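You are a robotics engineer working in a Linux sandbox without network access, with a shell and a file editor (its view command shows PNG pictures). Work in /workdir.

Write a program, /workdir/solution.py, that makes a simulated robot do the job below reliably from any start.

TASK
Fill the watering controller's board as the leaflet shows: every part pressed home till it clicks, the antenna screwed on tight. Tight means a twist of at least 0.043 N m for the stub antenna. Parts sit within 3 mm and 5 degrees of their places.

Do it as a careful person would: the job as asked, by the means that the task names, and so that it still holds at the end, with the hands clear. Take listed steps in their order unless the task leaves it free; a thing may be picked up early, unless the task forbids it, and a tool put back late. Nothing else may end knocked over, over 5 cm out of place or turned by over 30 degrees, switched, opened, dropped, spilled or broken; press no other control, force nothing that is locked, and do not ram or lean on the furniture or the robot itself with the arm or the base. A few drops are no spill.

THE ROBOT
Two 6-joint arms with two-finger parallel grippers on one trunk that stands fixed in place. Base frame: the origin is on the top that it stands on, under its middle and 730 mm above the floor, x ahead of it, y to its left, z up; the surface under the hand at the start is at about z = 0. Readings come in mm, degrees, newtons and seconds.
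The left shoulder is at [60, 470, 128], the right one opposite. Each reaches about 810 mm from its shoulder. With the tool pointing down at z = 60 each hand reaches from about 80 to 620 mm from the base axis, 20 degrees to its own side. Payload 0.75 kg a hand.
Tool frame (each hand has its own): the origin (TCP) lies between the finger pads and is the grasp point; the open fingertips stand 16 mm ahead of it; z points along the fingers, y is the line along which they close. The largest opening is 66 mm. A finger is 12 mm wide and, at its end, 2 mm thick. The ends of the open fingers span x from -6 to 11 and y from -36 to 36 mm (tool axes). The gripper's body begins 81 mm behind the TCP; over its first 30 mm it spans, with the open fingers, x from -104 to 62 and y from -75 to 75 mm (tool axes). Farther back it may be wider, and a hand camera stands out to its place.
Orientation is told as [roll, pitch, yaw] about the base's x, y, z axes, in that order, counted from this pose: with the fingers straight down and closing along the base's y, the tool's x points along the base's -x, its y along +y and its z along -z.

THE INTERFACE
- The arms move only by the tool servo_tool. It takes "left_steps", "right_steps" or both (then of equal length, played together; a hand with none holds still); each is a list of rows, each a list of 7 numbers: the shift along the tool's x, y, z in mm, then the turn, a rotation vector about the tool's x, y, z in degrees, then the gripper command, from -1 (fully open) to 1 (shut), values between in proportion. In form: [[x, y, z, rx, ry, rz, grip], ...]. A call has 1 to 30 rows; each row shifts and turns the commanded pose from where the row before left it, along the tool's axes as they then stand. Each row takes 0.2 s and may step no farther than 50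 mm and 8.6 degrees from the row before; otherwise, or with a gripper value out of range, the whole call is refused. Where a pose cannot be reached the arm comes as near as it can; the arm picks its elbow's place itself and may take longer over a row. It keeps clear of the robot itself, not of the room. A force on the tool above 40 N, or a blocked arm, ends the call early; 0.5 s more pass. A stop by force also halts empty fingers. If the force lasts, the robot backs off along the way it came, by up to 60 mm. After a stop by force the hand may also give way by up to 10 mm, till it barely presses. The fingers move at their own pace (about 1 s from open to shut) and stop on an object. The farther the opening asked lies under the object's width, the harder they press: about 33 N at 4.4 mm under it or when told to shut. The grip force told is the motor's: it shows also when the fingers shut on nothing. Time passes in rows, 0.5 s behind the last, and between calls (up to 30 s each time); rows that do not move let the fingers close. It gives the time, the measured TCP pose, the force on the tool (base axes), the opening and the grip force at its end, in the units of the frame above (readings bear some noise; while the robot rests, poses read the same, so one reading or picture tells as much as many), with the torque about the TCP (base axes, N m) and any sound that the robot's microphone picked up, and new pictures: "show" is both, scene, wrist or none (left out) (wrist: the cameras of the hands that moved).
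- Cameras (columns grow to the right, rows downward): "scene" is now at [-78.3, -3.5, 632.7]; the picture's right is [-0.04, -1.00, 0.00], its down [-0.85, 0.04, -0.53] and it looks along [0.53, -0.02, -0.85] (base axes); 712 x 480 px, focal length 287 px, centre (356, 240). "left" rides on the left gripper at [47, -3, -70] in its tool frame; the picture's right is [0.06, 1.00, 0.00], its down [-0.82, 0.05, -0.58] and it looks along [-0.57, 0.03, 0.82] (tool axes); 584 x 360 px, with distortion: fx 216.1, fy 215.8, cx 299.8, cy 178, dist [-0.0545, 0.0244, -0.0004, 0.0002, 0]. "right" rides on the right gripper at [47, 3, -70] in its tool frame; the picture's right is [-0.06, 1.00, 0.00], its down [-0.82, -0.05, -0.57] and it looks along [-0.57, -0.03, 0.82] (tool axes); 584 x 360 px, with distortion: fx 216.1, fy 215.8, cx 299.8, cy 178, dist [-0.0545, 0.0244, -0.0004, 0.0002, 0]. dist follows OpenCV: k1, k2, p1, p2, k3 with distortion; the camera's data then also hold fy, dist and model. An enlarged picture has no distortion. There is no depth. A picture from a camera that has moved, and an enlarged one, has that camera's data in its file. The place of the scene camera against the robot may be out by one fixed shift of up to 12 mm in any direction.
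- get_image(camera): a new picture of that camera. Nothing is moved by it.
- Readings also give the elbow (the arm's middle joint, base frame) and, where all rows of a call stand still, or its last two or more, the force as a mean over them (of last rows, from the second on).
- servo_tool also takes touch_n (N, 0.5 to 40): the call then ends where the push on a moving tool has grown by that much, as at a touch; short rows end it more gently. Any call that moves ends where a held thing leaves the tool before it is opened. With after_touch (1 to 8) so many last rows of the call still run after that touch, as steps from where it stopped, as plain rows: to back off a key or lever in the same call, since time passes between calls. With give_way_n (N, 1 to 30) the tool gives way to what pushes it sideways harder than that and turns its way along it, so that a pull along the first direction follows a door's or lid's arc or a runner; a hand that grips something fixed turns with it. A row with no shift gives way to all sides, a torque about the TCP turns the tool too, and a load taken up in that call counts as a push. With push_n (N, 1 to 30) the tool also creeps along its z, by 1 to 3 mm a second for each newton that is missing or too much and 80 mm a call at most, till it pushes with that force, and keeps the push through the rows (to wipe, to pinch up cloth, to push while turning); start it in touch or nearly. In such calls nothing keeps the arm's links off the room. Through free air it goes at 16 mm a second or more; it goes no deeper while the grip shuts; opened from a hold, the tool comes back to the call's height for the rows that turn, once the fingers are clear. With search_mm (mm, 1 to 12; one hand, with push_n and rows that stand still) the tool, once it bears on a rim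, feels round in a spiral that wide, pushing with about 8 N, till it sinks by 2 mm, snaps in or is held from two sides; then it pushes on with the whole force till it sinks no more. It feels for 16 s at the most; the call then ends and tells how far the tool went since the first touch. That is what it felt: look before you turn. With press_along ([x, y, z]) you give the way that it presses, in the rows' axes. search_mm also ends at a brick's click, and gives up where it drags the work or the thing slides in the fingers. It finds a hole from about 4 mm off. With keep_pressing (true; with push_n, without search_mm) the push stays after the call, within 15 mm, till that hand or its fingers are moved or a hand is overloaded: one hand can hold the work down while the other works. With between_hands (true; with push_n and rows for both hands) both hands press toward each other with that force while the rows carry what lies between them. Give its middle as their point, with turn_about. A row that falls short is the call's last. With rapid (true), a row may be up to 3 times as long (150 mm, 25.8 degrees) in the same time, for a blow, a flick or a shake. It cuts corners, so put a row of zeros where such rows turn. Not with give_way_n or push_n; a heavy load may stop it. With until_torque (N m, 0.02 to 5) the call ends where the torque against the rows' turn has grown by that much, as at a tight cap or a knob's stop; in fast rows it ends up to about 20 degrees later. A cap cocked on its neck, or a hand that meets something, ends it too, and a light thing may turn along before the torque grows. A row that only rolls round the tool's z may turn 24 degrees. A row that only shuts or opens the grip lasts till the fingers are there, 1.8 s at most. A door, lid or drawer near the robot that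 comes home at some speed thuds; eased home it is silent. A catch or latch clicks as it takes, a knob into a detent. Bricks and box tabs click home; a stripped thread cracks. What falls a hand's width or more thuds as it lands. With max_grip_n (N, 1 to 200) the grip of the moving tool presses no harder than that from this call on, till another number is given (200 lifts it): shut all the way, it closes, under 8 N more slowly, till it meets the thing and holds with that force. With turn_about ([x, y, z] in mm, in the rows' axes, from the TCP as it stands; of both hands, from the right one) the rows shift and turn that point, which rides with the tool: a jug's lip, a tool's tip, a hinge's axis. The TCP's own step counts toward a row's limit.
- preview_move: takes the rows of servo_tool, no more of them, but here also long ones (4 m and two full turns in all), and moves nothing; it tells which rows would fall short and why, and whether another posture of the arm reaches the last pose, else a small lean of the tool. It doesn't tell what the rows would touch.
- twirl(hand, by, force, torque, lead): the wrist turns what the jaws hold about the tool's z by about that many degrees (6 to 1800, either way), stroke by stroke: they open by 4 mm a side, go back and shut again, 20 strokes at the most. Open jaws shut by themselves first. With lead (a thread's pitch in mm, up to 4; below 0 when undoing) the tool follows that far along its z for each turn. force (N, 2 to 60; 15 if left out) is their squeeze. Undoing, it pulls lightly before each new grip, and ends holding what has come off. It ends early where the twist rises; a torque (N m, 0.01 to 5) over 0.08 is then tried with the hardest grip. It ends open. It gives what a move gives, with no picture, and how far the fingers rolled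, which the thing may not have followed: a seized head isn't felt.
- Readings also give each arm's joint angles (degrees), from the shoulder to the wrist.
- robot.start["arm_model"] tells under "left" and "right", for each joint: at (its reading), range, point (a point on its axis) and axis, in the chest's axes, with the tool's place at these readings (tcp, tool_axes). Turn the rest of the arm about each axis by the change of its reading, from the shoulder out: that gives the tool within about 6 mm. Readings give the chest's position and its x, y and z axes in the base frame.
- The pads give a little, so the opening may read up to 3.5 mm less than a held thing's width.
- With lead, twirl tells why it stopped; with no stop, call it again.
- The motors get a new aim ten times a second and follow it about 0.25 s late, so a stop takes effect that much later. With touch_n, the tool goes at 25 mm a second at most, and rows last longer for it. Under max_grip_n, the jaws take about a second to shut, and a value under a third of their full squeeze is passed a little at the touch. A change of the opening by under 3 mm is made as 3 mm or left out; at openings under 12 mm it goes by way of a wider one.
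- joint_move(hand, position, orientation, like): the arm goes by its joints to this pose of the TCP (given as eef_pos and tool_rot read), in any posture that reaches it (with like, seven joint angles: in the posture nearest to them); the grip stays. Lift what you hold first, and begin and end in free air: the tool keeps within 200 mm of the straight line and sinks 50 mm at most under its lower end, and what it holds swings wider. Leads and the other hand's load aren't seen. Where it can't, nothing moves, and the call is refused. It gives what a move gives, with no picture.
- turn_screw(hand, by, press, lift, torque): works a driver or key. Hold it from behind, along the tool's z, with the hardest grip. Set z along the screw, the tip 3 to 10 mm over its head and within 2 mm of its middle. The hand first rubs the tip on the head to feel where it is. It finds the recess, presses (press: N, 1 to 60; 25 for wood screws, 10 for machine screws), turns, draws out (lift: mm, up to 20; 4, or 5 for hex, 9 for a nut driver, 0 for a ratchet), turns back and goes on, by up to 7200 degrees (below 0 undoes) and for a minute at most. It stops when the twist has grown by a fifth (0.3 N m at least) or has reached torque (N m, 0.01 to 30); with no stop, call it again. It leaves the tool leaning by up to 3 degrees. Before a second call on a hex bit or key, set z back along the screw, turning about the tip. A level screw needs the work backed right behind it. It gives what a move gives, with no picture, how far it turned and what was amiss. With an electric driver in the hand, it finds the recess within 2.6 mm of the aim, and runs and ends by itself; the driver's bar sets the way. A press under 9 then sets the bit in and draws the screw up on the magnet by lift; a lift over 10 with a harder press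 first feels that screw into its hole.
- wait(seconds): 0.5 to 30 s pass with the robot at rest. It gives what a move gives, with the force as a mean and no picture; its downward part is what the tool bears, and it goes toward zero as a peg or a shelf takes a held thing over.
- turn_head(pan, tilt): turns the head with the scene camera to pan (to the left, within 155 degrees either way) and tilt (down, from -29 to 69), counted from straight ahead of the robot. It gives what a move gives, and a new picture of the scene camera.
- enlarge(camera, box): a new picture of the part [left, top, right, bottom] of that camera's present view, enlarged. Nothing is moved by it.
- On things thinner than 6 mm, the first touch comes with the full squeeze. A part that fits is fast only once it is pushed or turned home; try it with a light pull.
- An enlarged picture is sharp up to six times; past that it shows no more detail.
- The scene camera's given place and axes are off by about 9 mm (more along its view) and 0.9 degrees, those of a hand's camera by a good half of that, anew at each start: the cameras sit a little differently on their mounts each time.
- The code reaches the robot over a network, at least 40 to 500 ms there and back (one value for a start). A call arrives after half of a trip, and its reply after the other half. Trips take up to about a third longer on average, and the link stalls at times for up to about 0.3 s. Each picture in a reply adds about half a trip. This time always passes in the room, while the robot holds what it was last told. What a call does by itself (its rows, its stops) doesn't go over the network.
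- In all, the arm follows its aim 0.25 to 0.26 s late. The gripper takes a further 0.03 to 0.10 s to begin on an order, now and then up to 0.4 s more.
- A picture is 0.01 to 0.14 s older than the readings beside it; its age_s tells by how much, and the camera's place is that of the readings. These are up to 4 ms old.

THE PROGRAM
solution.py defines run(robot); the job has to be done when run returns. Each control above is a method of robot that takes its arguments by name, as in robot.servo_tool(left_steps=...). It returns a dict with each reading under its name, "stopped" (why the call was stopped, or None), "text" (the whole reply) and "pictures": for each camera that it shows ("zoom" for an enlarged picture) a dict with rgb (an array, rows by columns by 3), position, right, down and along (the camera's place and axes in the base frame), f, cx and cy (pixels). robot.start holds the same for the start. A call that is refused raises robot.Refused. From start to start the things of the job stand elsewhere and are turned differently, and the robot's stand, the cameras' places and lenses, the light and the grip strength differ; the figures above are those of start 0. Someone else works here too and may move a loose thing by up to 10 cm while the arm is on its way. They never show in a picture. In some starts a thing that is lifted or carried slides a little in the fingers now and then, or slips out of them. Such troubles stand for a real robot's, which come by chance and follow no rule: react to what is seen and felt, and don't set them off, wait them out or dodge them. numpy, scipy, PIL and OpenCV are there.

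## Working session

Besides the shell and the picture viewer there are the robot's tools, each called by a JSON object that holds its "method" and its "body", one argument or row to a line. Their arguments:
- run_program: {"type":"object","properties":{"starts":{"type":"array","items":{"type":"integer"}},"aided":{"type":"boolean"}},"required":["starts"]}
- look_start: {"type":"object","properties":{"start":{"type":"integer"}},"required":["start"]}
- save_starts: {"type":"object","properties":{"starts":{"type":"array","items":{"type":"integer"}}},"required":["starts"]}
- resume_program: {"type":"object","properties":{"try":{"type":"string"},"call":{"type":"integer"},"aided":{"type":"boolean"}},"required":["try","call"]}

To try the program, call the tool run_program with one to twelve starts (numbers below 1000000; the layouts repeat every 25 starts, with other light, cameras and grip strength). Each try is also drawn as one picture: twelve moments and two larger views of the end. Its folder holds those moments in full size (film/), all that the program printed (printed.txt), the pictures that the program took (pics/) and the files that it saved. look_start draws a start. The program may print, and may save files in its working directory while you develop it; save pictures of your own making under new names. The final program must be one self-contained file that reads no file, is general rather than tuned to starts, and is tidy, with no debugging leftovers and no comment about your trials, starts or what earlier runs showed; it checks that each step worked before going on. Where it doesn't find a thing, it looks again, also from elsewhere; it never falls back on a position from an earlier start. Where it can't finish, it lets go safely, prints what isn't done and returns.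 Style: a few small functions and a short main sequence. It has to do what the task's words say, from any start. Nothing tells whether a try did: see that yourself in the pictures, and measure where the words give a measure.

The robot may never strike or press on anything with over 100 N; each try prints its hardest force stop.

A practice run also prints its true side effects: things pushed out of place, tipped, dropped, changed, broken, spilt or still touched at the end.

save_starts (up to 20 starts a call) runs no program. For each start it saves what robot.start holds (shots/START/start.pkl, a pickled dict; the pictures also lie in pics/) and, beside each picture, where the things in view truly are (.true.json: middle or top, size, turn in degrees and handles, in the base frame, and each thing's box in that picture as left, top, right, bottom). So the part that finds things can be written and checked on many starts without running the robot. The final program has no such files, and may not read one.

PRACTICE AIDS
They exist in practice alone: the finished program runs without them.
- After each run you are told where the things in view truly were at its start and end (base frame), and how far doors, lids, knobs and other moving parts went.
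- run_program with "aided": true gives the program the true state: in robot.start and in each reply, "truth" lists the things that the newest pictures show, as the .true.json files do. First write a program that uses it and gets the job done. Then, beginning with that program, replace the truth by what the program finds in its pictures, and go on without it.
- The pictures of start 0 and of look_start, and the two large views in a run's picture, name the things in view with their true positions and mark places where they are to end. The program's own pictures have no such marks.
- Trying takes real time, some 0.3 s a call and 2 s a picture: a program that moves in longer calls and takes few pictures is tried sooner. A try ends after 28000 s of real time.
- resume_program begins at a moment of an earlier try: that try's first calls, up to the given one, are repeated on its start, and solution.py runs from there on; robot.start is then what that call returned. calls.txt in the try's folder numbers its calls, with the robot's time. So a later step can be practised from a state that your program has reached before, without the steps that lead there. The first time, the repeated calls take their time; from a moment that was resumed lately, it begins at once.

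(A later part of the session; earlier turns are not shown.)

```bash
cd /workdir && cat src/d_kine.py src/e_robot.py src/f_calibrate.py
```

```text
# ---------------------------------------------------------------- the arms' kinematics

SIDES = {'left': -1, 'right': 1}
DOWN = np.diag([-1.0, 1, -1])
UPPER_ARM, CRANK, FOREARM, HAND = 305.94, 11.31, 300.0, 199.8
LIMITS = np.array([[-175, -104, 2, -175, -105, -175], [175, 70, 178, 175, 126, 175]])


def shoulder(side):
    return np.array([60, -470 * side, 128.0])


def links(q, side):
    """The elbow, the wrist and the tool's pose at these joint angles."""
    swing = rot([0, 0, side * q[0]])
    elbow = shoulder(side) + swing @ rot([0, q[1] + CRANK, 0])[:, 2] * UPPER_ARM
    forearm = swing @ rot([0, q[1] + q[2], 0])
    wrist = elbow + FOREARM * forearm[:, 2]
    R = forearm @ rot([0, 0, side * q[3]]) @ rot([0, q[4], 0]) @ rot([0, 0, side * q[5]])
    return elbow, wrist, pose(wrist + HAND * R[:, 2], R)


def forward(q, side):
    return links(q, side)[2]


def inverse(T, side):
    """Joint angles for tool poses, elbow up and wrist bent down; NaN where out of reach."""
    R = T[..., :3, :3]
    x, y, z = np.moveaxis(T[..., :3, 3] - HAND * R[..., 2] - shoulder(side), -1, 0)
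    swing, span, slope = np.arctan2(y, x), np.sqrt(x * x + y * y + z * z), np.arctan2(np.hypot(x, y), z)
    with np.errstate(invalid='ignore'):
        upper = slope - np.arccos((UPPER_ARM ** 2 + span ** 2 - FOREARM ** 2) / (2 * UPPER_ARM * span))
        fore = slope + np.arccos((FOREARM ** 2 + span ** 2 - UPPER_ARM ** 2) / (2 * FOREARM * span))
    cs, ss, cf, sf = np.cos(swing), np.sin(swing), np.cos(fore), np.sin(fore)
    axes = np.stack([cs * cf, ss * cf, -sf, -ss, cs, 0 * cs, cs * sf, ss * sf, cf], -1)
    M = axes.reshape(R.shape) @ R
    crank = np.radians(CRANK)
    return np.degrees(np.stack([
        side * swing, upper - crank, fore - upper + crank, side * np.arctan2(M[..., 1, 2], M[..., 0, 2]),
        np.arccos(np.clip(M[..., 2, 2], -1, 1)), side * np.arctan2(M[..., 2, 1], -M[..., 2, 0])], -1))


def slack(q, side):
    """How far gravity bends each joint, and how far friction lets it trail its aim."""
    elbow, wrist, T = links(q, side)
    hand, origin = wrist + 90 * T[:3, 2], shoulder(side)
    hinge, roll = rot([0, 0, side * q[0]])[:, 1], unit(wrist - elbow)

    def lever(point, pivot, axis):
        return np.cross(point - pivot, -UP) @ axis / 1000

    upper = 0.9 * lever(elbow, origin, hinge) + 0.5 * lever(wrist, origin, hinge) + lever(hand, origin, hinge)
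    fore = 0.5 * lever(wrist, elbow, hinge) + lever(hand, elbow, hinge)
    sag = [0, 1.26 * upper, fore, 4.5 * side * lever(hand, wrist, roll),
           2.8 * lever(hand, wrist, unit(np.cross(roll, T[:3, 2]))), 0]
    return np.array(sag), np.array([0.135, 0.2 + 0.7 * abs(upper), 0.24, 0.11, 0.16, 0.08])


def yielding(q, side, point, force):
    """How far the joints' aims must lead for the tool to press with `force` at a point of its own."""
    here = apply(forward(q, side), point)
    levers = np.array([apply(forward(q + 0.01 * axis, side), point) - here for axis in np.eye(6)])
    return levers @ force / np.radians(0.01) / 1000 * [0.6, 0.2, 0.24, 1.8, 1.1, 4]


# ---------------------------------------------------------------- the gripper's shape

TIP = np.array([3.55, 0, 15.9])  # middle of the fingers' end edges


def finger(gap, way, *sections):
    return Solid([(x, way * (gap / 2 + y), z) for z, xs, ys in sections for x in xs for y in ys], 'dark')


def fingers(gap):
    end, back = (15.9, (-1.44, 8.55), (-0.08, 1.5)), (-42, (-23, 20), (5.9, 28))
    return [finger(gap, way, end, back) for way in (-1, 1)]


def finger_roots(gap):
    return [finger(gap, way, (-28, (-18, 18), (4, 22)), (-40, (-30, 30), (4, 28)), (-78, (-30, 30), (4, 30)))
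            for way in (-1, 1)]


HAND_BODY = [box(0, 0, 42, 152, -101, -76, 'dark'), box(51, 0, 26, 32, -95, -66, 'dark'),
             Solid([(x, y, z) for x, z in ((-30, -100), (-106, -98), (-116, -112), (-75, -140), (-30, -135))
                    for y in (-26, 26)], 'dark'),
             box(0, 0, 84, 84, -235, -85, 'dark', 25)]
FINGER_POINTS = edge_points(fingers(0.2), 5)
BODY_POINTS = edge_points(HAND_BODY[:3] + finger_roots(30), 18)
BODY_POINTS = np.vstack([BODY_POINTS, edge_points(HAND_BODY[3:], 40)])


# ---------------------------------------------------------------- the robot

class Trouble(Exception):
    """A step did not go as planned."""


class Failure(Exception):
    """The job cannot be finished."""


class Rig:
    """The link to the robot, with its newest readings."""

    def __init__(self, robot):
        self.robot, self.readings, self.sounds = robot, dict(robot.start), []
        self.lenses = dict(robot.start['pictures'])
        self.greys = {camera: bench_grey(picture['rgb']) for camera, picture in self.lenses.items()}

    def call(self, name, **arguments):
        try:
            reply = getattr(self.robot, name)(**arguments)
        except self.robot.Refused as refusal:
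            raise Trouble(f'{name} was refused: {refusal}')
        self.readings.update(reply)
        for heard in re.findall('heard:.*', reply['text']):
            self.sounds += re.findall('snap|click|pop|crack', heard)
        return reply

    @property
    def latched(self):
        """Whether the last sound since the list was cleared was that of a part going home."""
        return self.sounds[-1:] in (['snap'], ['click'])

    def zoom(self, camera, point, focal):
        """An enlarged view around a point in the camera's frame, with about that focal length."""
        lens = self.lenses[camera]
        size = np.array(lens['rgb'].shape[1::-1])
        half = size / 2 * min(lens['f'] / focal, 1)
        middle = np.clip([lens['cx'], lens['cy']] + lens['f'] * point[:2] / point[2], half, size - half)
        reply = self.call('enlarge', camera=camera, box=[*map(float, np.r_[middle - half, middle + half])])
        return View(reply['pictures']['zoom'], self.greys[camera])


class Arm:
    """One arm. Poses are true ones in the world; joint angles are as the motors read them."""
    LOW, HIGH = np.array([-30, -60, 20, -120, 15, -171]), np.array([150, 67, 153, 120, 121, 171])

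    def __init__(self, rig, hand):
        self.rig, self.hand, self.side = rig, hand, SIDES[hand]
        self.base, self.zero = np.eye(4), np.zeros(6)
        self.local = np.eye(4)  # correction from what the hand's camera saw where it now is
        self.mount = self.told_mount = inv(self.read_pose) @ camera_pose(rig.lenses[hand])
        self.aim, self.trail, self.grip = None, np.zeros(6), -1.0
        self.parked = False
        self.part = self.held = None  # the part in the hand, and its pose there

    def reading(self, name):
        return self.rig.readings[f'{self.hand}_{name}']

    @property
    def read_pose(self):
        turn = Rotation.from_euler('xyz', self.reading('tool_rot'), degrees=True).as_matrix()
        return pose(self.reading('eef_pos'), turn @ DOWN)

    @property
    def q(self):
        q, coarse = inverse(self.read_pose, self.side), np.delete(self.reading('joint angles'), 2)
        return q if (abs(q - coarse) < 2).all() else coarse

    @property
    def tool(self):
        return self.tool_at(self.q)

    @property
    def camera(self):
        return self.tool @ self.mount

    def tool_at(self, q):
        return self.local @ self.base @ forward(q + self.zero, self.side)

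    def joints(self, T):
        return inverse(inv(self.local @ self.base) @ T, self.side) - self.zero

    def strain(self, T):
        """How near poses come to the joints' limits or to a stretched arm; infinite beyond."""
        q = self.joints(T)
        room = np.nan_to_num(np.minimum(q - self.LOW, self.HIGH - q), nan=-1).min(-1)
        return np.where(room > 0, 3 * np.exp(-abs(room) / 9), np.inf)

    def look(self, point, focal):
        return self.rig.zoom(self.hand, apply(inv(self.camera), point), focal)

    def own_fingers(self):
        """The fingers in the camera's frame."""
        gap = self.reading('finger_gap')
        return moved(fingers(gap + 1) + finger_roots(gap), inv(self.mount))

    def jump(self, q):
        """Go by the joints, through free air."""
        sag, band = slack(q, self.side)
        self.trail = np.clip((q - self.q) / band / 2, -1, 1)
        aim = q - sag + band * self.trail
        T = forward(aim, self.side)
        angles = Rotation.from_matrix(T[:3, :3] @ DOWN).as_euler('xyz', degrees=True)
        self.aim, self.parked = None, False
        reply = self.rig.call('joint_move', hand=self.hand, position=T[:3, 3].tolist(),
                              orientation=angles.tolist(), like=np.insert(aim, 2, 0).tolist())
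        if reply['stopped']:
            raise Trouble(reply['stopped'])
        self.aim = aim

    def servo(self, steps, **options):
        """Play steps of the tool (shift and turn) with the present grip."""
        rows = [[*map(float, step), self.grip] for step in steps]
        aim, self.aim, self.parked = self.aim, None, False
        for first in range(0, len(rows), 30):
            reply = self.rig.call('servo_tool', **{f'{self.hand}_steps': rows[first:first + 30]}, **options)
            if reply['stopped']:
                raise Trouble(reply['stopped'])
            aim = None if 'out of reach' in reply['text'] else aim
        self.aim = aim

    def follow(self, path):
        """Lead the joints along a path, aiming off by what they will sag and trail."""
        q = self.q
        sag, band = slack(q, self.side)
        surplus = 0 if self.aim is None else self.aim - (q - sag + band * self.trail)
        aim, steps = q - sag + band * self.trail + surplus, []
        for target in path:
            sag, band = slack(target, self.side)
            self.trail = np.clip(self.trail + (target - q) / 0.03, -1, 1)
            surplus = surplus * np.exp(-(np.abs(target - q).max() / 3) ** 2)
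            q, last, aim = target, aim, target - sag + band * self.trail + surplus
            steps += steps_between(forward(last, self.side), forward(aim, self.side))
        self.servo(steps + [np.zeros(6)])
        self.aim = aim if self.aim is not None and abs(self.q - q).max() < 4 else None

    def lead(self, *leads):
        """Move the joints' aims on from where they are now by each of these angles, as for a push."""
        aim = self.q if self.aim is None else self.aim
        poses = [forward(aim + by, self.side) for by in (0, *leads)]
        self.servo([step for a, b in zip(poses, poses[1:]) for step in steps_between(a, b)] + [np.zeros(6)])
        self.aim = None if self.aim is None else aim + leads[-1]

    def pushing(self, force):
        """The lead with which the foot of the held part presses with that force."""
        return yielding(self.q, self.side, self.held[:3, 3], force)

    def relax(self):
        """Take the load off whatever the hand touches."""
        if self.aim is not None:
            self.trail = np.zeros(6)
            self.lead(self.q - slack(self.q, self.side)[0] - self.aim)

    def glide(self, T, pace=20):
        """Go the straight way to a pose, `pace` mm in each row."""
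        start = self.tool
        count = int(max(apart(start, T) / (pace, 6))) + 1
        path = self.joints(np.array([nudged(start, offset(T, start) * k / count) for k in range(1, count + 1)]))
        if not ((path > self.LOW - 6) & (path < self.HIGH + 3)).all():
            raise Trouble('the way leads out of reach')
        self.follow(path)

    def raised(self, q, terrain):
        """The posture lifted from the shoulder till the hand and its load are well over everything."""
        points, floor = np.vstack([BODY_POINTS, finger_points(self.reading('finger_gap'))]), 80
        if self.part:
            points, floor = np.vstack([points, apply(self.held, self.part.kind.corners)]), 58
        for _ in range(4):
            T = self.tool_at(q)
            rise = max(15 - terrain.clearance(apply(T, points), 24), floor - apply(T, points)[:, 2].min(), 0)
            q = q - np.eye(6)[1] * np.degrees(min(rise, 60) / norm(T[:2, 3] - shoulder(self.side)[:2]))
        return q

    def travel(self, end, terrain):
        """Go up, across, and down to another posture."""
        def leg(a, b, pace):
            count = int(max(*apart(self.tool_at(a), self.tool_at(b)) / (pace, 7.5), abs(b - a).max() / 7.5)) + 1
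            return list(np.linspace(a, b, count + 1)[1:])

        high = self.raised(self.q, terrain), self.raised(end, terrain)
        if self.aim is None:
            self.follow(leg(self.q, high[0], 25))
            self.jump(self.raised(high[0] - np.eye(6)[1] * 4, terrain))
        across = [self.raised(q, terrain) for q in leg(*high, 38)]
        self.follow(leg(self.q, high[0], 25) + across + leg(high[1], end, 20))

    def miss(self, T):
        """How far the fingertips are from where this pose has them."""
        return apply(self.tool, TIP) - apply(T, TIP)

    def set_gap(self, gap):
        self.grip = float(np.clip(1 - gap / 33, -1, 1))
        self.servo([np.zeros(6)])

    def roll(self, angle, pace, **options):
        """Turn the hand about its own axis, clockwise as seen from behind it."""
        count = int(abs(angle) / pace) + 1
        self.servo([(0, 0, 0, 0, 0, angle / count)] * count, **options)
        self.aim = None if self.aim is None else self.aim + self.side * angle * np.eye(6)[5]

    def room_to_roll(self, way):
        """The angle through which the hand can still be turned clockwise (1) or back (-1)."""
        return way * (self.HIGH[5] - 8) - self.side * self.q[5]


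def steps_between(A, B):
    """Equal steps from one pose to another, each short enough for one row."""
    length, angle = apart(A, B)
    count = int(max(length / 48, angle / 8.4)) + 1
    poses = [nudged(A, offset(B, A) * k / count) for k in range(count + 1)]
    return [offset(inv(a) @ b, np.eye(4)) for a, b in zip(poses, poses[1:])]


# ---------------------------------------------------------------- calibration

BOARD_BULK = [s for s in BOARD if s.colour not in ('line', 'any')]
# Views of the board for one arm: place aimed at on its own side, distance, turn and lean of the hand.
SIGHTS = [((40, 0), 200, 0, (0, 0)), ((60, 20), 110, 0, (0, 10)), ((80, -30), 100, -80, (-25, 0)),
          ((20, 30), 100, 10, (20, -25)), ((90, 40), 100, 80, (25, 15)), ((60, -40), 100, 165, (0, -20)),
          ((90, 0), 90, 120, (-10, 30))]


def parking(arm):
    return inverse(pose((250, -520 * arm.side, 330), DOWN), arm.side)


def on_level(camera, rays, height):
    """Where rays of a camera meet a level plane."""
    rays = rays @ camera[:3, :3].T
    return camera[:3, 3] + rays * (height - camera[2, 3]) / np.minimum(rays[..., 2:], -0.05)


def level(T):
    """The board's pose with the tilt and the height that it must have."""
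    return pose((*T[:2, 3], BOARD_TOP), turn_onto(T[:3, 2], UP) @ T[:3, :3])


def board_guesses(view, camera):
    """Poses of the board that suit the large green patches in the picture."""
    green = np.uint8((likeness(view.tones, 'board') > 0.5) & (norm(view.tones[..., :2], axis=2) > 0.25))
    green = cv2.morphologyEx(cv2.morphologyEx(green, cv2.MORPH_OPEN, np.ones((3, 3))), cv2.MORPH_CLOSE, np.ones((5, 5)))
    for outline in cv2.findContours(green, cv2.RETR_EXTERNAL, cv2.CHAIN_APPROX_SIMPLE)[0]:
        ground = on_level(camera, view.rays(outline[:, 0]), BOARD_TOP)
        middle, size, angle = cv2.minAreaRect(np.float32(ground[:, :2]))
        if 200 < max(size) < 350 and 130 < min(size) < 260:
            angle += 90 * (size[1] > size[0])
            yield from (pose((*middle, BOARD_TOP), rot([0, 0, angle + half])) for half in (0, 180))


def search_board(view, guess, hiding, radius, seated=()):
    """Fit the board where the guess may be out by `radius` mm and some degrees."""
    ray = view.rays(view.size / 2)
    centre = ray * (guess[:3, 3] @ guess[:3, 2]) / (ray @ guess[:3, 2])
    span = 0.5 * centre[2] * view.size[1] / view.f + 30
    patch = Patch(view, centre, span + radius, span / 60)
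    patch.hide(hiding)
    near = [s for s in [*BOARD_BULK, *seated]
            if norm(apply(guess, s.middle) - centre) + s.radius < span * 1.3 or span > 130]
    tries = [patch.best_place(near, pose(turn=rot(ray * turn)) @ guess) for turn in (-6, -3, 0, 3, 6)] if near else []
    return fit(view, [*BOARD, *seated], max(tries, key=lambda t: t[0], default=(0, guess))[1], 20, doubt(20, 20), hiding)


def see_fingers(arm):
    """The fit of the open fingers in the hand's own picture, if it is a good one."""
    view = arm.look(apply(arm.tool, (0, 0, 5)), 420)
    found = fit(view, fingers(arm.reading('finger_gap')), inv(arm.mount), 40, doubt(5, 1))
    note('fingers', found.score)  #D
    return [found] if found.score > 0.7 else []


def sight_poses(arm, board):
    """The places of SIGHTS with the hand's pose for each, leaning outward as far as its reach needs."""
    for (u, v), distance, turn, lean in SIGHTS:
        target = apply(board, (arm.side * u, v, 0))
        outward = unit(np.cross(target - shoulder(arm.side), UP))
        for extra in (0, 10, 20, 30, 40):
            R = rot(outward * extra) @ rot([-arm.side * lean[0], lean[1], 0]) @ rot([0, 0, -arm.side * turn]) @ DOWN
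            T = pose(target - R[:, 2] * distance, R)
            if arm.strain(T) < 2:
                yield target, T
                break


def calibrate(arm, board):
    """Learn the joints' zero errors and the camera's true place from views of board and fingers."""
    sights, tips = [], []

    def adopt(x):
        arm.base, arm.zero, arm.mount = pose(x[:3]), x[3:9], arm.told_mount @ nudged(np.eye(4), x[9:])
        return x

    def whitened(T, found, floor):
        spread = found.spread + np.diag(np.repeat(np.square(floor), 3))
        return np.linalg.solve(np.linalg.cholesky(spread), offset(T, found.pose))

    def misses(x):
        adopt(x)
        return np.concatenate(
            [x / [15, 15, 3, 1, 0.4, 0.4, 2, 2, 2, 4, 4, 4, 0.7, 0.7, 0.7]]
            + [whitened(inv(arm.tool_at(q) @ arm.mount) @ board, found, (0.4, 0.12)) for q, found in sights]
            + [whitened(inv(arm.mount), found, (0.1, 0.1)) for found in tips])

    x = adopt(np.zeros(15))
    for target, T in sight_poses(arm, board):
        arm.jump(arm.joints(T))
        if not tips:
            tips = see_fingers(arm)
            x = adopt(least_squares(misses, x).x)
        view = arm.look(target, 260 if T[2, 3] > 170 else 380)
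        found = search_board(view, inv(arm.camera) @ board, arm.own_fingers(), 50 if len(sights) < 3 else 20)
        note('sight', found.score)  #D
        if found.score > 0.55:
            sights.append((arm.q, found))
        x = adopt(least_squares(misses, x, loss='soft_l1').x)
    note('calibrated', arm.hand, x, np.sqrt(np.mean(misses(x)[15:] ** 2)) if sights else 0)  #D
    return len(tips) > 0 and len(sights) >= 4
```

```bash
cd /workdir && cat src/g_search.py src/h_plan.py src/i_bench.py
```

```text
# ---------------------------------------------------------------- finding the parts

@dataclass(eq=False)
class Part:
    name: str
    pose: np.ndarray
    lifted: bool = False
    failures: int = 0
    tried: list = field(default_factory=list)  # the arms and grips that have been tried on it

    @property
    def kind(self):
        return KINDS[self.name]

    @property
    def middle(self):
        return apply(self.pose, self.kind.middle)

    @property
    def solids(self):
        return moved(self.kind.solids, self.pose)

    def covers(self, point, margin):
        return min(s.distance(point) for s in self.solids) < margin


def find_mat(view, camera, board):
    """The mat's pose, sought all round its usual place under the board."""
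    usual = inv(camera) @ pose((*apply(board, (0, 40, 0))[:2], MAT_TOP), board[:3, :3])
    guesses = [usual]
    for radius in (450, 500, 560):
        guess = Patch(view, usual[:3, 3], radius, 4).best_place(MAT, usual)[1]
        guesses.append(inv(camera) @ pose(on_level(camera, unit(guess[:3, 3]), MAT_TOP), board[:3, :3]))
    fits = [fit(view, MAT, guess, 16, doubt(30, 5, camera[2, :3], 0.5, 0.1)) for guess in guesses]
    return camera @ max(fits, key=lambda f: f.score).pose


def lying_poses(kind, steady=0):
    """A kind's resting poses under every turn about the vertical: upright, or at least so steady."""
    return [pose(turn=rot([0, 0, turn])) @ rest for rest, margin in kind.rests if margin > steady or rest[2, 2] > 0.99
            for turn in range(0, 1 if kind.round and abs(rest[2, 2]) > 0.9 else 360, 15)]


def usual_poses(kind):
    """Upright, but for the plain blocks, which lie on any side."""
    return lying_poses(kind, 90 * (len(kind.sockets) > 1))


def any_poses(kind, step=20):
    """A kind's poses under every turn, each just touching the ground."""
    count = np.arange(int(41000 / step ** 2)) + 0.5
    z, around = 1 - 2 * count / len(count), 2.39996 * count * (not kind.round)
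    ups = np.c_[np.sqrt(1 - z * z) * np.cos(around), np.sqrt(1 - z * z) * np.sin(around), z][::1 + 7 * kind.round]
    turns = [rot([0, 0, turn]) @ turn_onto(up, UP) for up in ups for turn in range(0, 360, step)]
    return [pose(-(kind.corners @ R[2]).min() * UP, R) for R in turns]


def search(view, camera, kind, point, ground, poses, radius, hiding=(), beside=(), keep=5):
    """The best fit among poses of a kind near a point; its `merit` ranks it against others."""
    sight = unit(apply(inv(camera), point))
    patch = Patch(view, apply(inv(camera), point), kind.radius + radius, 1.2)
    patch.hide(hiding)
    tries = []
    for T in poses:
        middle = apply(T, kind.middle)
        T = inv(camera) @ shifted(T, on_level(camera, sight, ground + middle[2]) - middle)
        score, T = patch.best_place(kind.solids, T)
        place = apply(T, kind.middle)
        tries.append((score, shifted(T, place * (ground + middle[2] - camera[2, 3]) / (camera[2, :3] @ place) - place)))
    chosen, fits = [], []
    for score, T in sorted(tries, key=lambda t: -t[0]):
        if score > 110 and len(chosen) < keep and all(apart(T, other)[1] > 25 for other in chosen):
            chosen.append(T)
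    reach = int(4 * view.f / apply(inv(camera), point)[2]) + 2
    for T in chosen:
        for height, tilt in ((1, 1.5), (3, 15)):
            prior = doubt(10, 15, camera[2, :3], height, tilt)
            found = fit(view, kind.solids, T, reach, prior, [*hiding, *beside], 0.3 * reach + 1)
            found.merit = found.score * patch.score(kind.solids, found.pose) * (1 if tilt < 5 else 0.95)
            fits.append(found)
    return max(fits, key=lambda f: f.merit, default=Fit(tries[0][1]))


def spots(view, camera, mat, board):
    """Places on the work area where something stands out from the bench, each with how much."""
    small = cv2.resize(view.rgb, None, fx=1 / 8, fy=1 / 8, interpolation=cv2.INTER_AREA)
    plain = cv2.medianBlur(np.uint8(np.clip(small * 120, 0, 255)), 19) / 120
    contrast = norm((view.tones[..., :3] - tones(cv2.resize(plain, tuple(view.size)))) * [1, 1, 0.6], axis=2)
    contrast += np.hypot(*edge_directions(view.tones[..., :3], 0.15)) * 0.5 + np.clip(0.15 * (view.rough - 2), 0, 0.3)
    pixels = np.dstack(np.meshgrid(*map(np.arange, view.size)))
    points = on_level(camera, view.rays(pixels), MAT_TOP + 5)
    on_mat, on_board = apply(inv(mat), points), apply(inv(board), points)
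    free = (on_mat[..., 1] < 175) & (abs(on_mat[..., 0]) < 520) & (points[..., 0] > 60)
    free &= (abs(on_board[..., 0]) > 146) | (abs(on_board[..., 1] - 3) > 108)
    free = np.uint8(free & (norm(abs(points[..., :2]) - shoulder(-1)[:2], axis=2) > 125))
    front = apply(inv(camera) @ mat, [(u, -160, -MAT_TOP / 2) for u in (-400, 400)])
    cv2.line(free, *view.pixels(front).astype(int), 0, 11)
    mass = cv2.GaussianBlur(np.minimum(contrast, 0.6) * np.float32(free), (0, 0), 9)
    while True:
        _, most, _, (column, row) = cv2.minMaxLoc(mass)
        if most < 0.16:
            return
        yield most, points[row, column]
        cv2.circle(mass, (column, row), 27, 0, -1)


def best_view(views, camera, point):
    return min(views, key=lambda v: (abs(v.pixels(apply(inv(camera), point)) / v.size - 0.5)).max())


def drop_to_rest(part, way, terrain):
    """How far a part must slide along a way to just touch the ground."""
    skin = apply(part.pose, part.kind.skin)
    return next((by for by in np.arange(40, -40, -0.25) if terrain.clearance(skin + by * way, 0) >= 0), 0)


def identify(views, camera, terrain, places, wanted, known, poses_of, least):
    """Parts of the wanted kinds at these places, the most telling fits first."""
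    found, wanted = [], list(wanted)
    for names in ({n for n in wanted if KINDS[n].colour in HUES}, {n for n in wanted if KINDS[n].colour not in HUES}):
        candidates, poses = [], {name: poses_of(KINDS[name]) for name in names}
        for point in places:
            sure = [part for seen, part in candidates if seen.score > 0.77]
            if any(part.covers(point, 6) for part in known + found + sure):
                continue
            view = best_view(views, camera, point).around(apply(inv(camera), point), 75)
            near = Patch(view, apply(inv(camera), point), 22).tones
            for name in sorted(names - {part.name for part in sure if wanted.count(part.name) == 1}):
                if likeness(near, KINDS[name].colour).sum() < 60:
                    continue
                seen = search(view, camera, KINDS[name], point, terrain.ground(point), poses[name], 20, keep=3)
                part = Part(name, camera @ seen.pose)
                sight = unit(part.middle - camera[:3, 3])
                candidates.append((seen, Part(name, shifted(part.pose, sight * drop_to_rest(part, sight, terrain)))))
        for seen, part in sorted(candidates, key=lambda c: -c[0].merit):
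            clash = any(other.covers(part.middle, 4) or part.covers(other.middle, 4) for other in known + found)
            if part.name in wanted and seen.score > least and terrain.behind(part.middle) < 5 and not clash:
                wanted.remove(part.name)
                found.append(part)
                note('found', part.name, part.middle, tilt_of(part.pose), seen.score, seen.merit)  #D
    return found


# ---------------------------------------------------------------- planning grips

SLACK = 13.0  # how much wider than a part the fingers open
STANDOFF = 38.0  # from how far the hand looks at a part before it takes it


def robot_feet():
    plates = [disc(*shoulder(side)[:2], across, 0, top, 'dark') for side in SIDES.values()
              for across, top in ((236, 25), (204, 132))]
    return plates + [disc(0, 0, 110, 0, 25, 'dark'), disc(-10, 0, 80, 0, 700, 'dark')]


class Terrain:
    """The height of everything on the bench. What stands behind the mat counts as a steep slope."""
    CELL, CORNER, SIZE = 2.0, np.array([-200, -750]), (550, 750)

    def __init__(self, mat, solids):
        self.places = np.dstack(np.meshgrid(*map(np.arange, self.SIZE), indexing='ij')) * self.CELL + self.CORNER
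        heights = np.zeros(self.SIZE, np.float32)
        for s in sorted(moved(MAT, mat) + robot_feet() + solids, key=lambda s: s.corners[:, 2].max()):
            outline = cv2.convexHull(np.int32(self.cells(s.corners)[:, ::-1]))
            cv2.fillConvexPoly(heights, outline, float(s.corners[:, 2].max()))
        self.mat = mat
        self.heights = np.maximum(heights, np.float32(np.minimum(1.6 * self.behind(self.places), 260)))
        self.widened = {by: cv2.dilate(self.heights, cv2.getStructuringElement(cv2.MORPH_ELLIPSE, (by + 1, by + 1)))
                        for by in (2, 10, 24)}
        self.widened[0] = cv2.erode(heights, np.ones((3, 3)))

    def behind(self, points):
        """How far points lie behind the mat's back edge."""
        return (points[..., :2] - self.mat[:2, 3]) @ self.mat[:2, 1] - 160

    def ground(self, point):
        return point[2] - self.clearance(point[None], 0)

    def cells(self, points):
        return np.clip(np.round((points[..., :2] - self.CORNER) / self.CELL).astype(int), 0, np.array(self.SIZE) - 1)

    def clearance(self, points, by):
        """The least height of each set of points over whatever lies within `by` mm of them."""
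        cells = self.cells(points)
        return (points[..., 2] - self.widened[by][cells[..., 0], cells[..., 1]]).min(-1)

    def free_spot(self, near):
        """The middle of a level, empty patch close to a place."""
        flat = cv2.morphologyEx(self.heights, cv2.MORPH_GRADIENT, np.ones((3, 3))) < 0.5
        room = cv2.distanceTransform(np.uint8(flat), cv2.DIST_L2, 5) * self.CELL
        worth = np.minimum(room, 45) + 0.3 * np.minimum(room, 90) - 0.2 * norm(self.places - near[:2], axis=2)
        best = np.unravel_index(np.where((self.heights < MAT_TOP + 1) & (self.places[..., 0] > 90), worth, -999).argmax(),
                                self.SIZE)
        return np.r_[self.places[best], self.heights[best]]


def finger_points(width):
    """Points on the fingers, both shut on that width and opened for it."""
    return np.vstack([FINGER_POINTS + [0, gap / 2, 0] * np.sign(FINGER_POINTS[:, 1:2] + 1e-6)
                      for gap in (width, width + SLACK)])


@dataclass(eq=False)
class Grip:
    pose: np.ndarray  # of the tool in the part's frame
    width: float
    cost: float
    firm: bool  # good for pressing the part home


@functools.cache
def grips(name):
    """All ways to take a part by two opposite faces with the fingers clear of the rest of it."""
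    kind, found = KINDS[name], []
    for solid in kind.holds:
        lengthwise = not any(solid is s for s in kind.solids)
        others = [s for s in kind.solids if s is not solid and s.marked and not kind.round and not lengthwise]
        frames = [rot([0, 0, turn]) for turn in range(0, 360, 30 if kind.round else 90)]
        for frame, lean in itertools.product([rot([90, 0, 0]), rot([-90, 0, 0])] if lengthwise else frames,
                                             range(-180, 180, 10)):
            R = frame @ rot([0, lean, 0]) @ DOWN
            width, tip = np.ptp(solid.corners @ R[:, 1]), TIP * [not kind.round or lean != 0, 1, 1]
            firm = solid is kind.handle and abs(lean) <= kind.upright
            clear = []
            for depth in (4, 2.5, 1.2, 0, -1.2, -2.5) if width < 66 - SLACK else ():
                G = pose(solid.middle + depth * R[:, 2] - R @ tip, R)
                if all(s.distance(apply(G, finger_points(width))).min() > 1.4 for s in others):
                    clear.append(Grip(G, width, 0.2 * (4 - depth) + (solid is not kind.handle), firm))
            found += clear[:4]
    return found


def grip_costs(arms, terrain, name, P):
    """For each arm and grip, how awkward it is with the part at this pose; infinite if it won't do."""
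    options = grips(name)
    costs = np.full((len(arms), len(options)), np.inf)
    T = P @ np.array([grip.pose for grip in options])
    rows = np.flatnonzero(T[:, 2, 2] < -0.45)
    T = T[rows]
    back, lifted = T @ pose(-STANDOFF * UP), pose(STANDOFF * UP) @ T
    strain = np.array([np.max([arm.strain(way) for way in (T, back, lifted)], axis=0) for arm in arms])
    for row, tool, effort in zip(rows, T, strain.T):
        if np.isfinite(effort).any():
            costs[:, row] = effort + hand_cost(terrain, tool, options[row].width)
    return costs


def hand_cost(terrain, T, width, margin=1):
    """Grows with the hand's lean and its nearness to other things; infinite where it would touch."""
    body = terrain.clearance(apply(T, BODY_POINTS), 10) - 4 * margin
    if body < 0:
        return np.inf
    tips = terrain.clearance(apply(T, finger_points(width)), 2) - margin
    return np.inf if tips < 0 else 3 * (1 + T[2, 2]) + 1.5 * np.exp(-tips) + 1.5 * np.exp(-body / 6)


@dataclass
class Move:
    arm: Arm
    grip: Grip
    target: np.ndarray
    final: bool


def resting_places(terrain, part):
    """Poses in which a part could be put down for a new grip, each with the risk that it tips."""
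    anchors = [part.middle, (150, 0), (300, 260), (300, -260)]
    spots = {tuple(terrain.free_spot(np.array(anchor, float))) for anchor in anchors}
    for spot, (rest, margin), turn in itertools.product(sorted(spots), part.kind.rests, range(0, 360, 30)):
        if margin > 7:
            T = pose(turn=rot([0, 0, turn])) @ rest
            yield shifted(T, spot - apply(T, part.kind.middle) * [1, 1, 0]), 30 / margin


class Planner:
    """Ways of one part to any of its goals, by way of the bench if one grip won't do."""

    def __init__(self, arms, terrain, part, goals):
        self.arms, self.terrain, self.part, self.goals = arms, terrain, part, list(goals)
        self.options = grips(part.name)
        self.holding = np.array([2 * grip.cost for grip in self.options])
        self.seating = np.array([2 * self.costs(goal) for goal in goals])
        self.seating[..., [not grip.firm for grip in self.options]] = np.inf

    def costs(self, P):
        return grip_costs(self.arms, self.terrain, self.part.name, P)

    def places(self):
        """Poses on the bench, with what it takes to put the part there and the risk of that."""
        places, risks = zip(*resting_places(self.terrain, self.part))
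        return list(places), np.array([self.costs(place) for place in places]), np.array(risks) + 5

    def onward(self):
        """For each goal or place, arm and grip: the cost from having the part in that grip to the end."""
        _, placing, risks = self.places
        onward = self.seating
        for _ in range(3):
            lying = (placing + onward.min(0) + self.holding).min((1, 2)) + risks
            onward = np.concatenate([self.seating, placing + lying[:, None, None]])
        return onward

    def first_move(self, shunned):
        """The first move of the best way, if there is any."""
        taking = self.costs(self.part.pose) + self.holding
        taking += [[shunned(arm, grip) for grip in self.options] for arm in self.arms]
        targets, total = self.goals, taking + self.seating
        if total.min() > 12 and np.isfinite(taking.min()):
            targets, total = self.goals + self.places[0], taking + self.onward()
        if not np.isfinite(total.min()):
            return None
        target, a, n = np.unravel_index(total.argmin(), total.shape)
        note('plan', self.arms[a].hand, n, self.options[n].width, 'lean', 180 - tilt_of(self.part.pose @ self.options[n].pose), 180 - tilt_of(targets[target] @ self.options[n].pose), 'to', targets[target][:3, 3], tilt_of(targets[target]), 'cost', total.min())  #D
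        return Move(self.arms[a], self.options[n], targets[target], target < len(self.goals))


# ---------------------------------------------------------------- the bench

class Bench:
    """What is known of the board and of the things around it."""

    def __init__(self, rig):
        self.rig, self.arms = rig, [Arm(rig, hand) for hand in SIDES]
        self.camera = self.board = self.mat = self.fell_at = None
        self.loose, self.seated, self.fixtures, self.mistaken = [], [], [], []

    @property
    def fitted(self):
        """The solids of the seated parts, in the board's frame."""
        return [s for part in self.seated for s in part.solids]

    def terrain(self, without=None, parts=True):
        board = [s for s in BOARD if s.colour != 'line'] + self.fitted
        others = [s for part in self.loose if part is not without and parts for s in part.solids]
        return Terrain(self.mat, moved(board, self.board) + self.fixtures + others)

    def park(self, keep=None):
        for arm in self.arms:
            if arm is not keep and not arm.parked:
                arm.local = np.eye(4)
                if self.mat is None:
                    arm.jump(parking(arm))
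                else:
                    arm.travel(parking(arm), self.terrain())
                arm.parked = True

    def see_board(self):
        """Find the board from the head. The first time, this also settles where that camera is."""
        self.park()
        picture = self.rig.call('get_image', camera='scene')['pictures']['scene']
        whole = View(picture, self.rig.greys['scene'])
        camera = camera_pose(picture) if self.camera is None else self.camera
        guesses = [*board_guesses(whole, camera), *[self.board] * (self.board is not None)]
        if not guesses:
            raise Trouble('the board is not in view')
        view = self.rig.zoom('scene', apply(inv(camera), guesses[0][:3, 3]), 1150)
        found = max((search_board(view, inv(camera) @ guess, [], 25, self.fitted) for guess in guesses),
                    key=lambda f: f.score)
        note('board', found.score, (camera @ found.pose)[:3, 3])  #D
        if found.score < 0.45:
            raise Trouble('the board is not clear to see')
        self.board = level(camera @ found.pose)
        if self.camera is None:
            self.camera = self.board @ inv(found.pose)
            self.mat = find_mat(whole, self.camera, self.board)

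    def set_up(self):
        """Find the board and calibrate both arms on it, anew where it has been moved meanwhile."""
        self.park()
        self.rig.call('turn_head', pan=0, tilt=58)
        self.see_board()
        for arm in self.arms:
            for _ in range(4):
                board = self.board
                good = calibrate(arm, board)
                self.see_board()
                if good and (apart(board, self.board) < (1.5, 0.7)).all():
                    break
            else:
                raise Trouble(f'the {arm.hand} arm could not be calibrated')

    @property
    def missing(self):
        """The kinds of the parts that are neither seated nor known to lie somewhere."""
        names = [name for name, kind in KINDS.items() for _ in kind.seats]
        for part in self.loose + self.seated:
            names.remove(part.name)
        return names

    @property
    def known(self):
        """All parts whose place is known, and what has wrongly been taken for one."""
        return self.loose + self.mistaken + [Part(part.name, self.board @ part.pose) for part in self.seated]

    def gather(self, views, camera, places, poses_of, least):
        """Look for the missing parts at these places in the views."""
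        wanted = self.missing + ['holder'] * (not self.fixtures)
        wanted = [name for name in wanted if name != 'antenna' or self.fixtures]
        for part in identify(views, camera, self.terrain(parts=False), places, wanted, self.known, poses_of, least):
            if part.name == 'holder':
                self.fixtures, part = moved(HOLDER, part.pose), Part('antenna', part.pose @ IN_HOLDER)
            self.loose.append(part)

    def forget(self, part):
        """Give up a part's place; for an antenna that has not been touched, its holder's too."""
        self.loose.remove(part)
        if part.name == 'antenna' and not part.lifted:
            self.fixtures = []

    def lying(self, name):
        return [part for part in self.loose if part.name == name]

    def survey(self, name):
        """Look over the bench from the head, ever more thoroughly till a part of that kind is found.

        Tells the places where something stands out.
        """
        self.see_board()
        views = [self.rig.zoom('scene', apply(inv(self.camera), (x, y, 15)), 1100)
                 for x in (190, 420) for y in (310, 0, -310)]
        places = [spot for view in views for spot in spots(view, self.camera, self.mat, self.board)
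                  if best_view(views, self.camera, spot[1]) is view]
        places = [point for _, point in sorted(places, key=lambda spot: -spot[0])]
        if self.fell_at is not None:
            on_board = apply(self.board, [(u, v, 8) for u in range(-135, 136, 30) for v in range(-90, 91, 30)])
            places += [point for point in on_board if norm((point - self.fell_at)[:2]) < 110]
            places.sort(key=lambda point: norm(point - self.fell_at))
        self.gather(views, self.camera, places, usual_poses, 0.77)
        for poses_of in (lying_poses, any_poses):
            self.gather(views, self.camera, places, poses_of, 0.5)
            if self.lying(name):
                break
        return places
```

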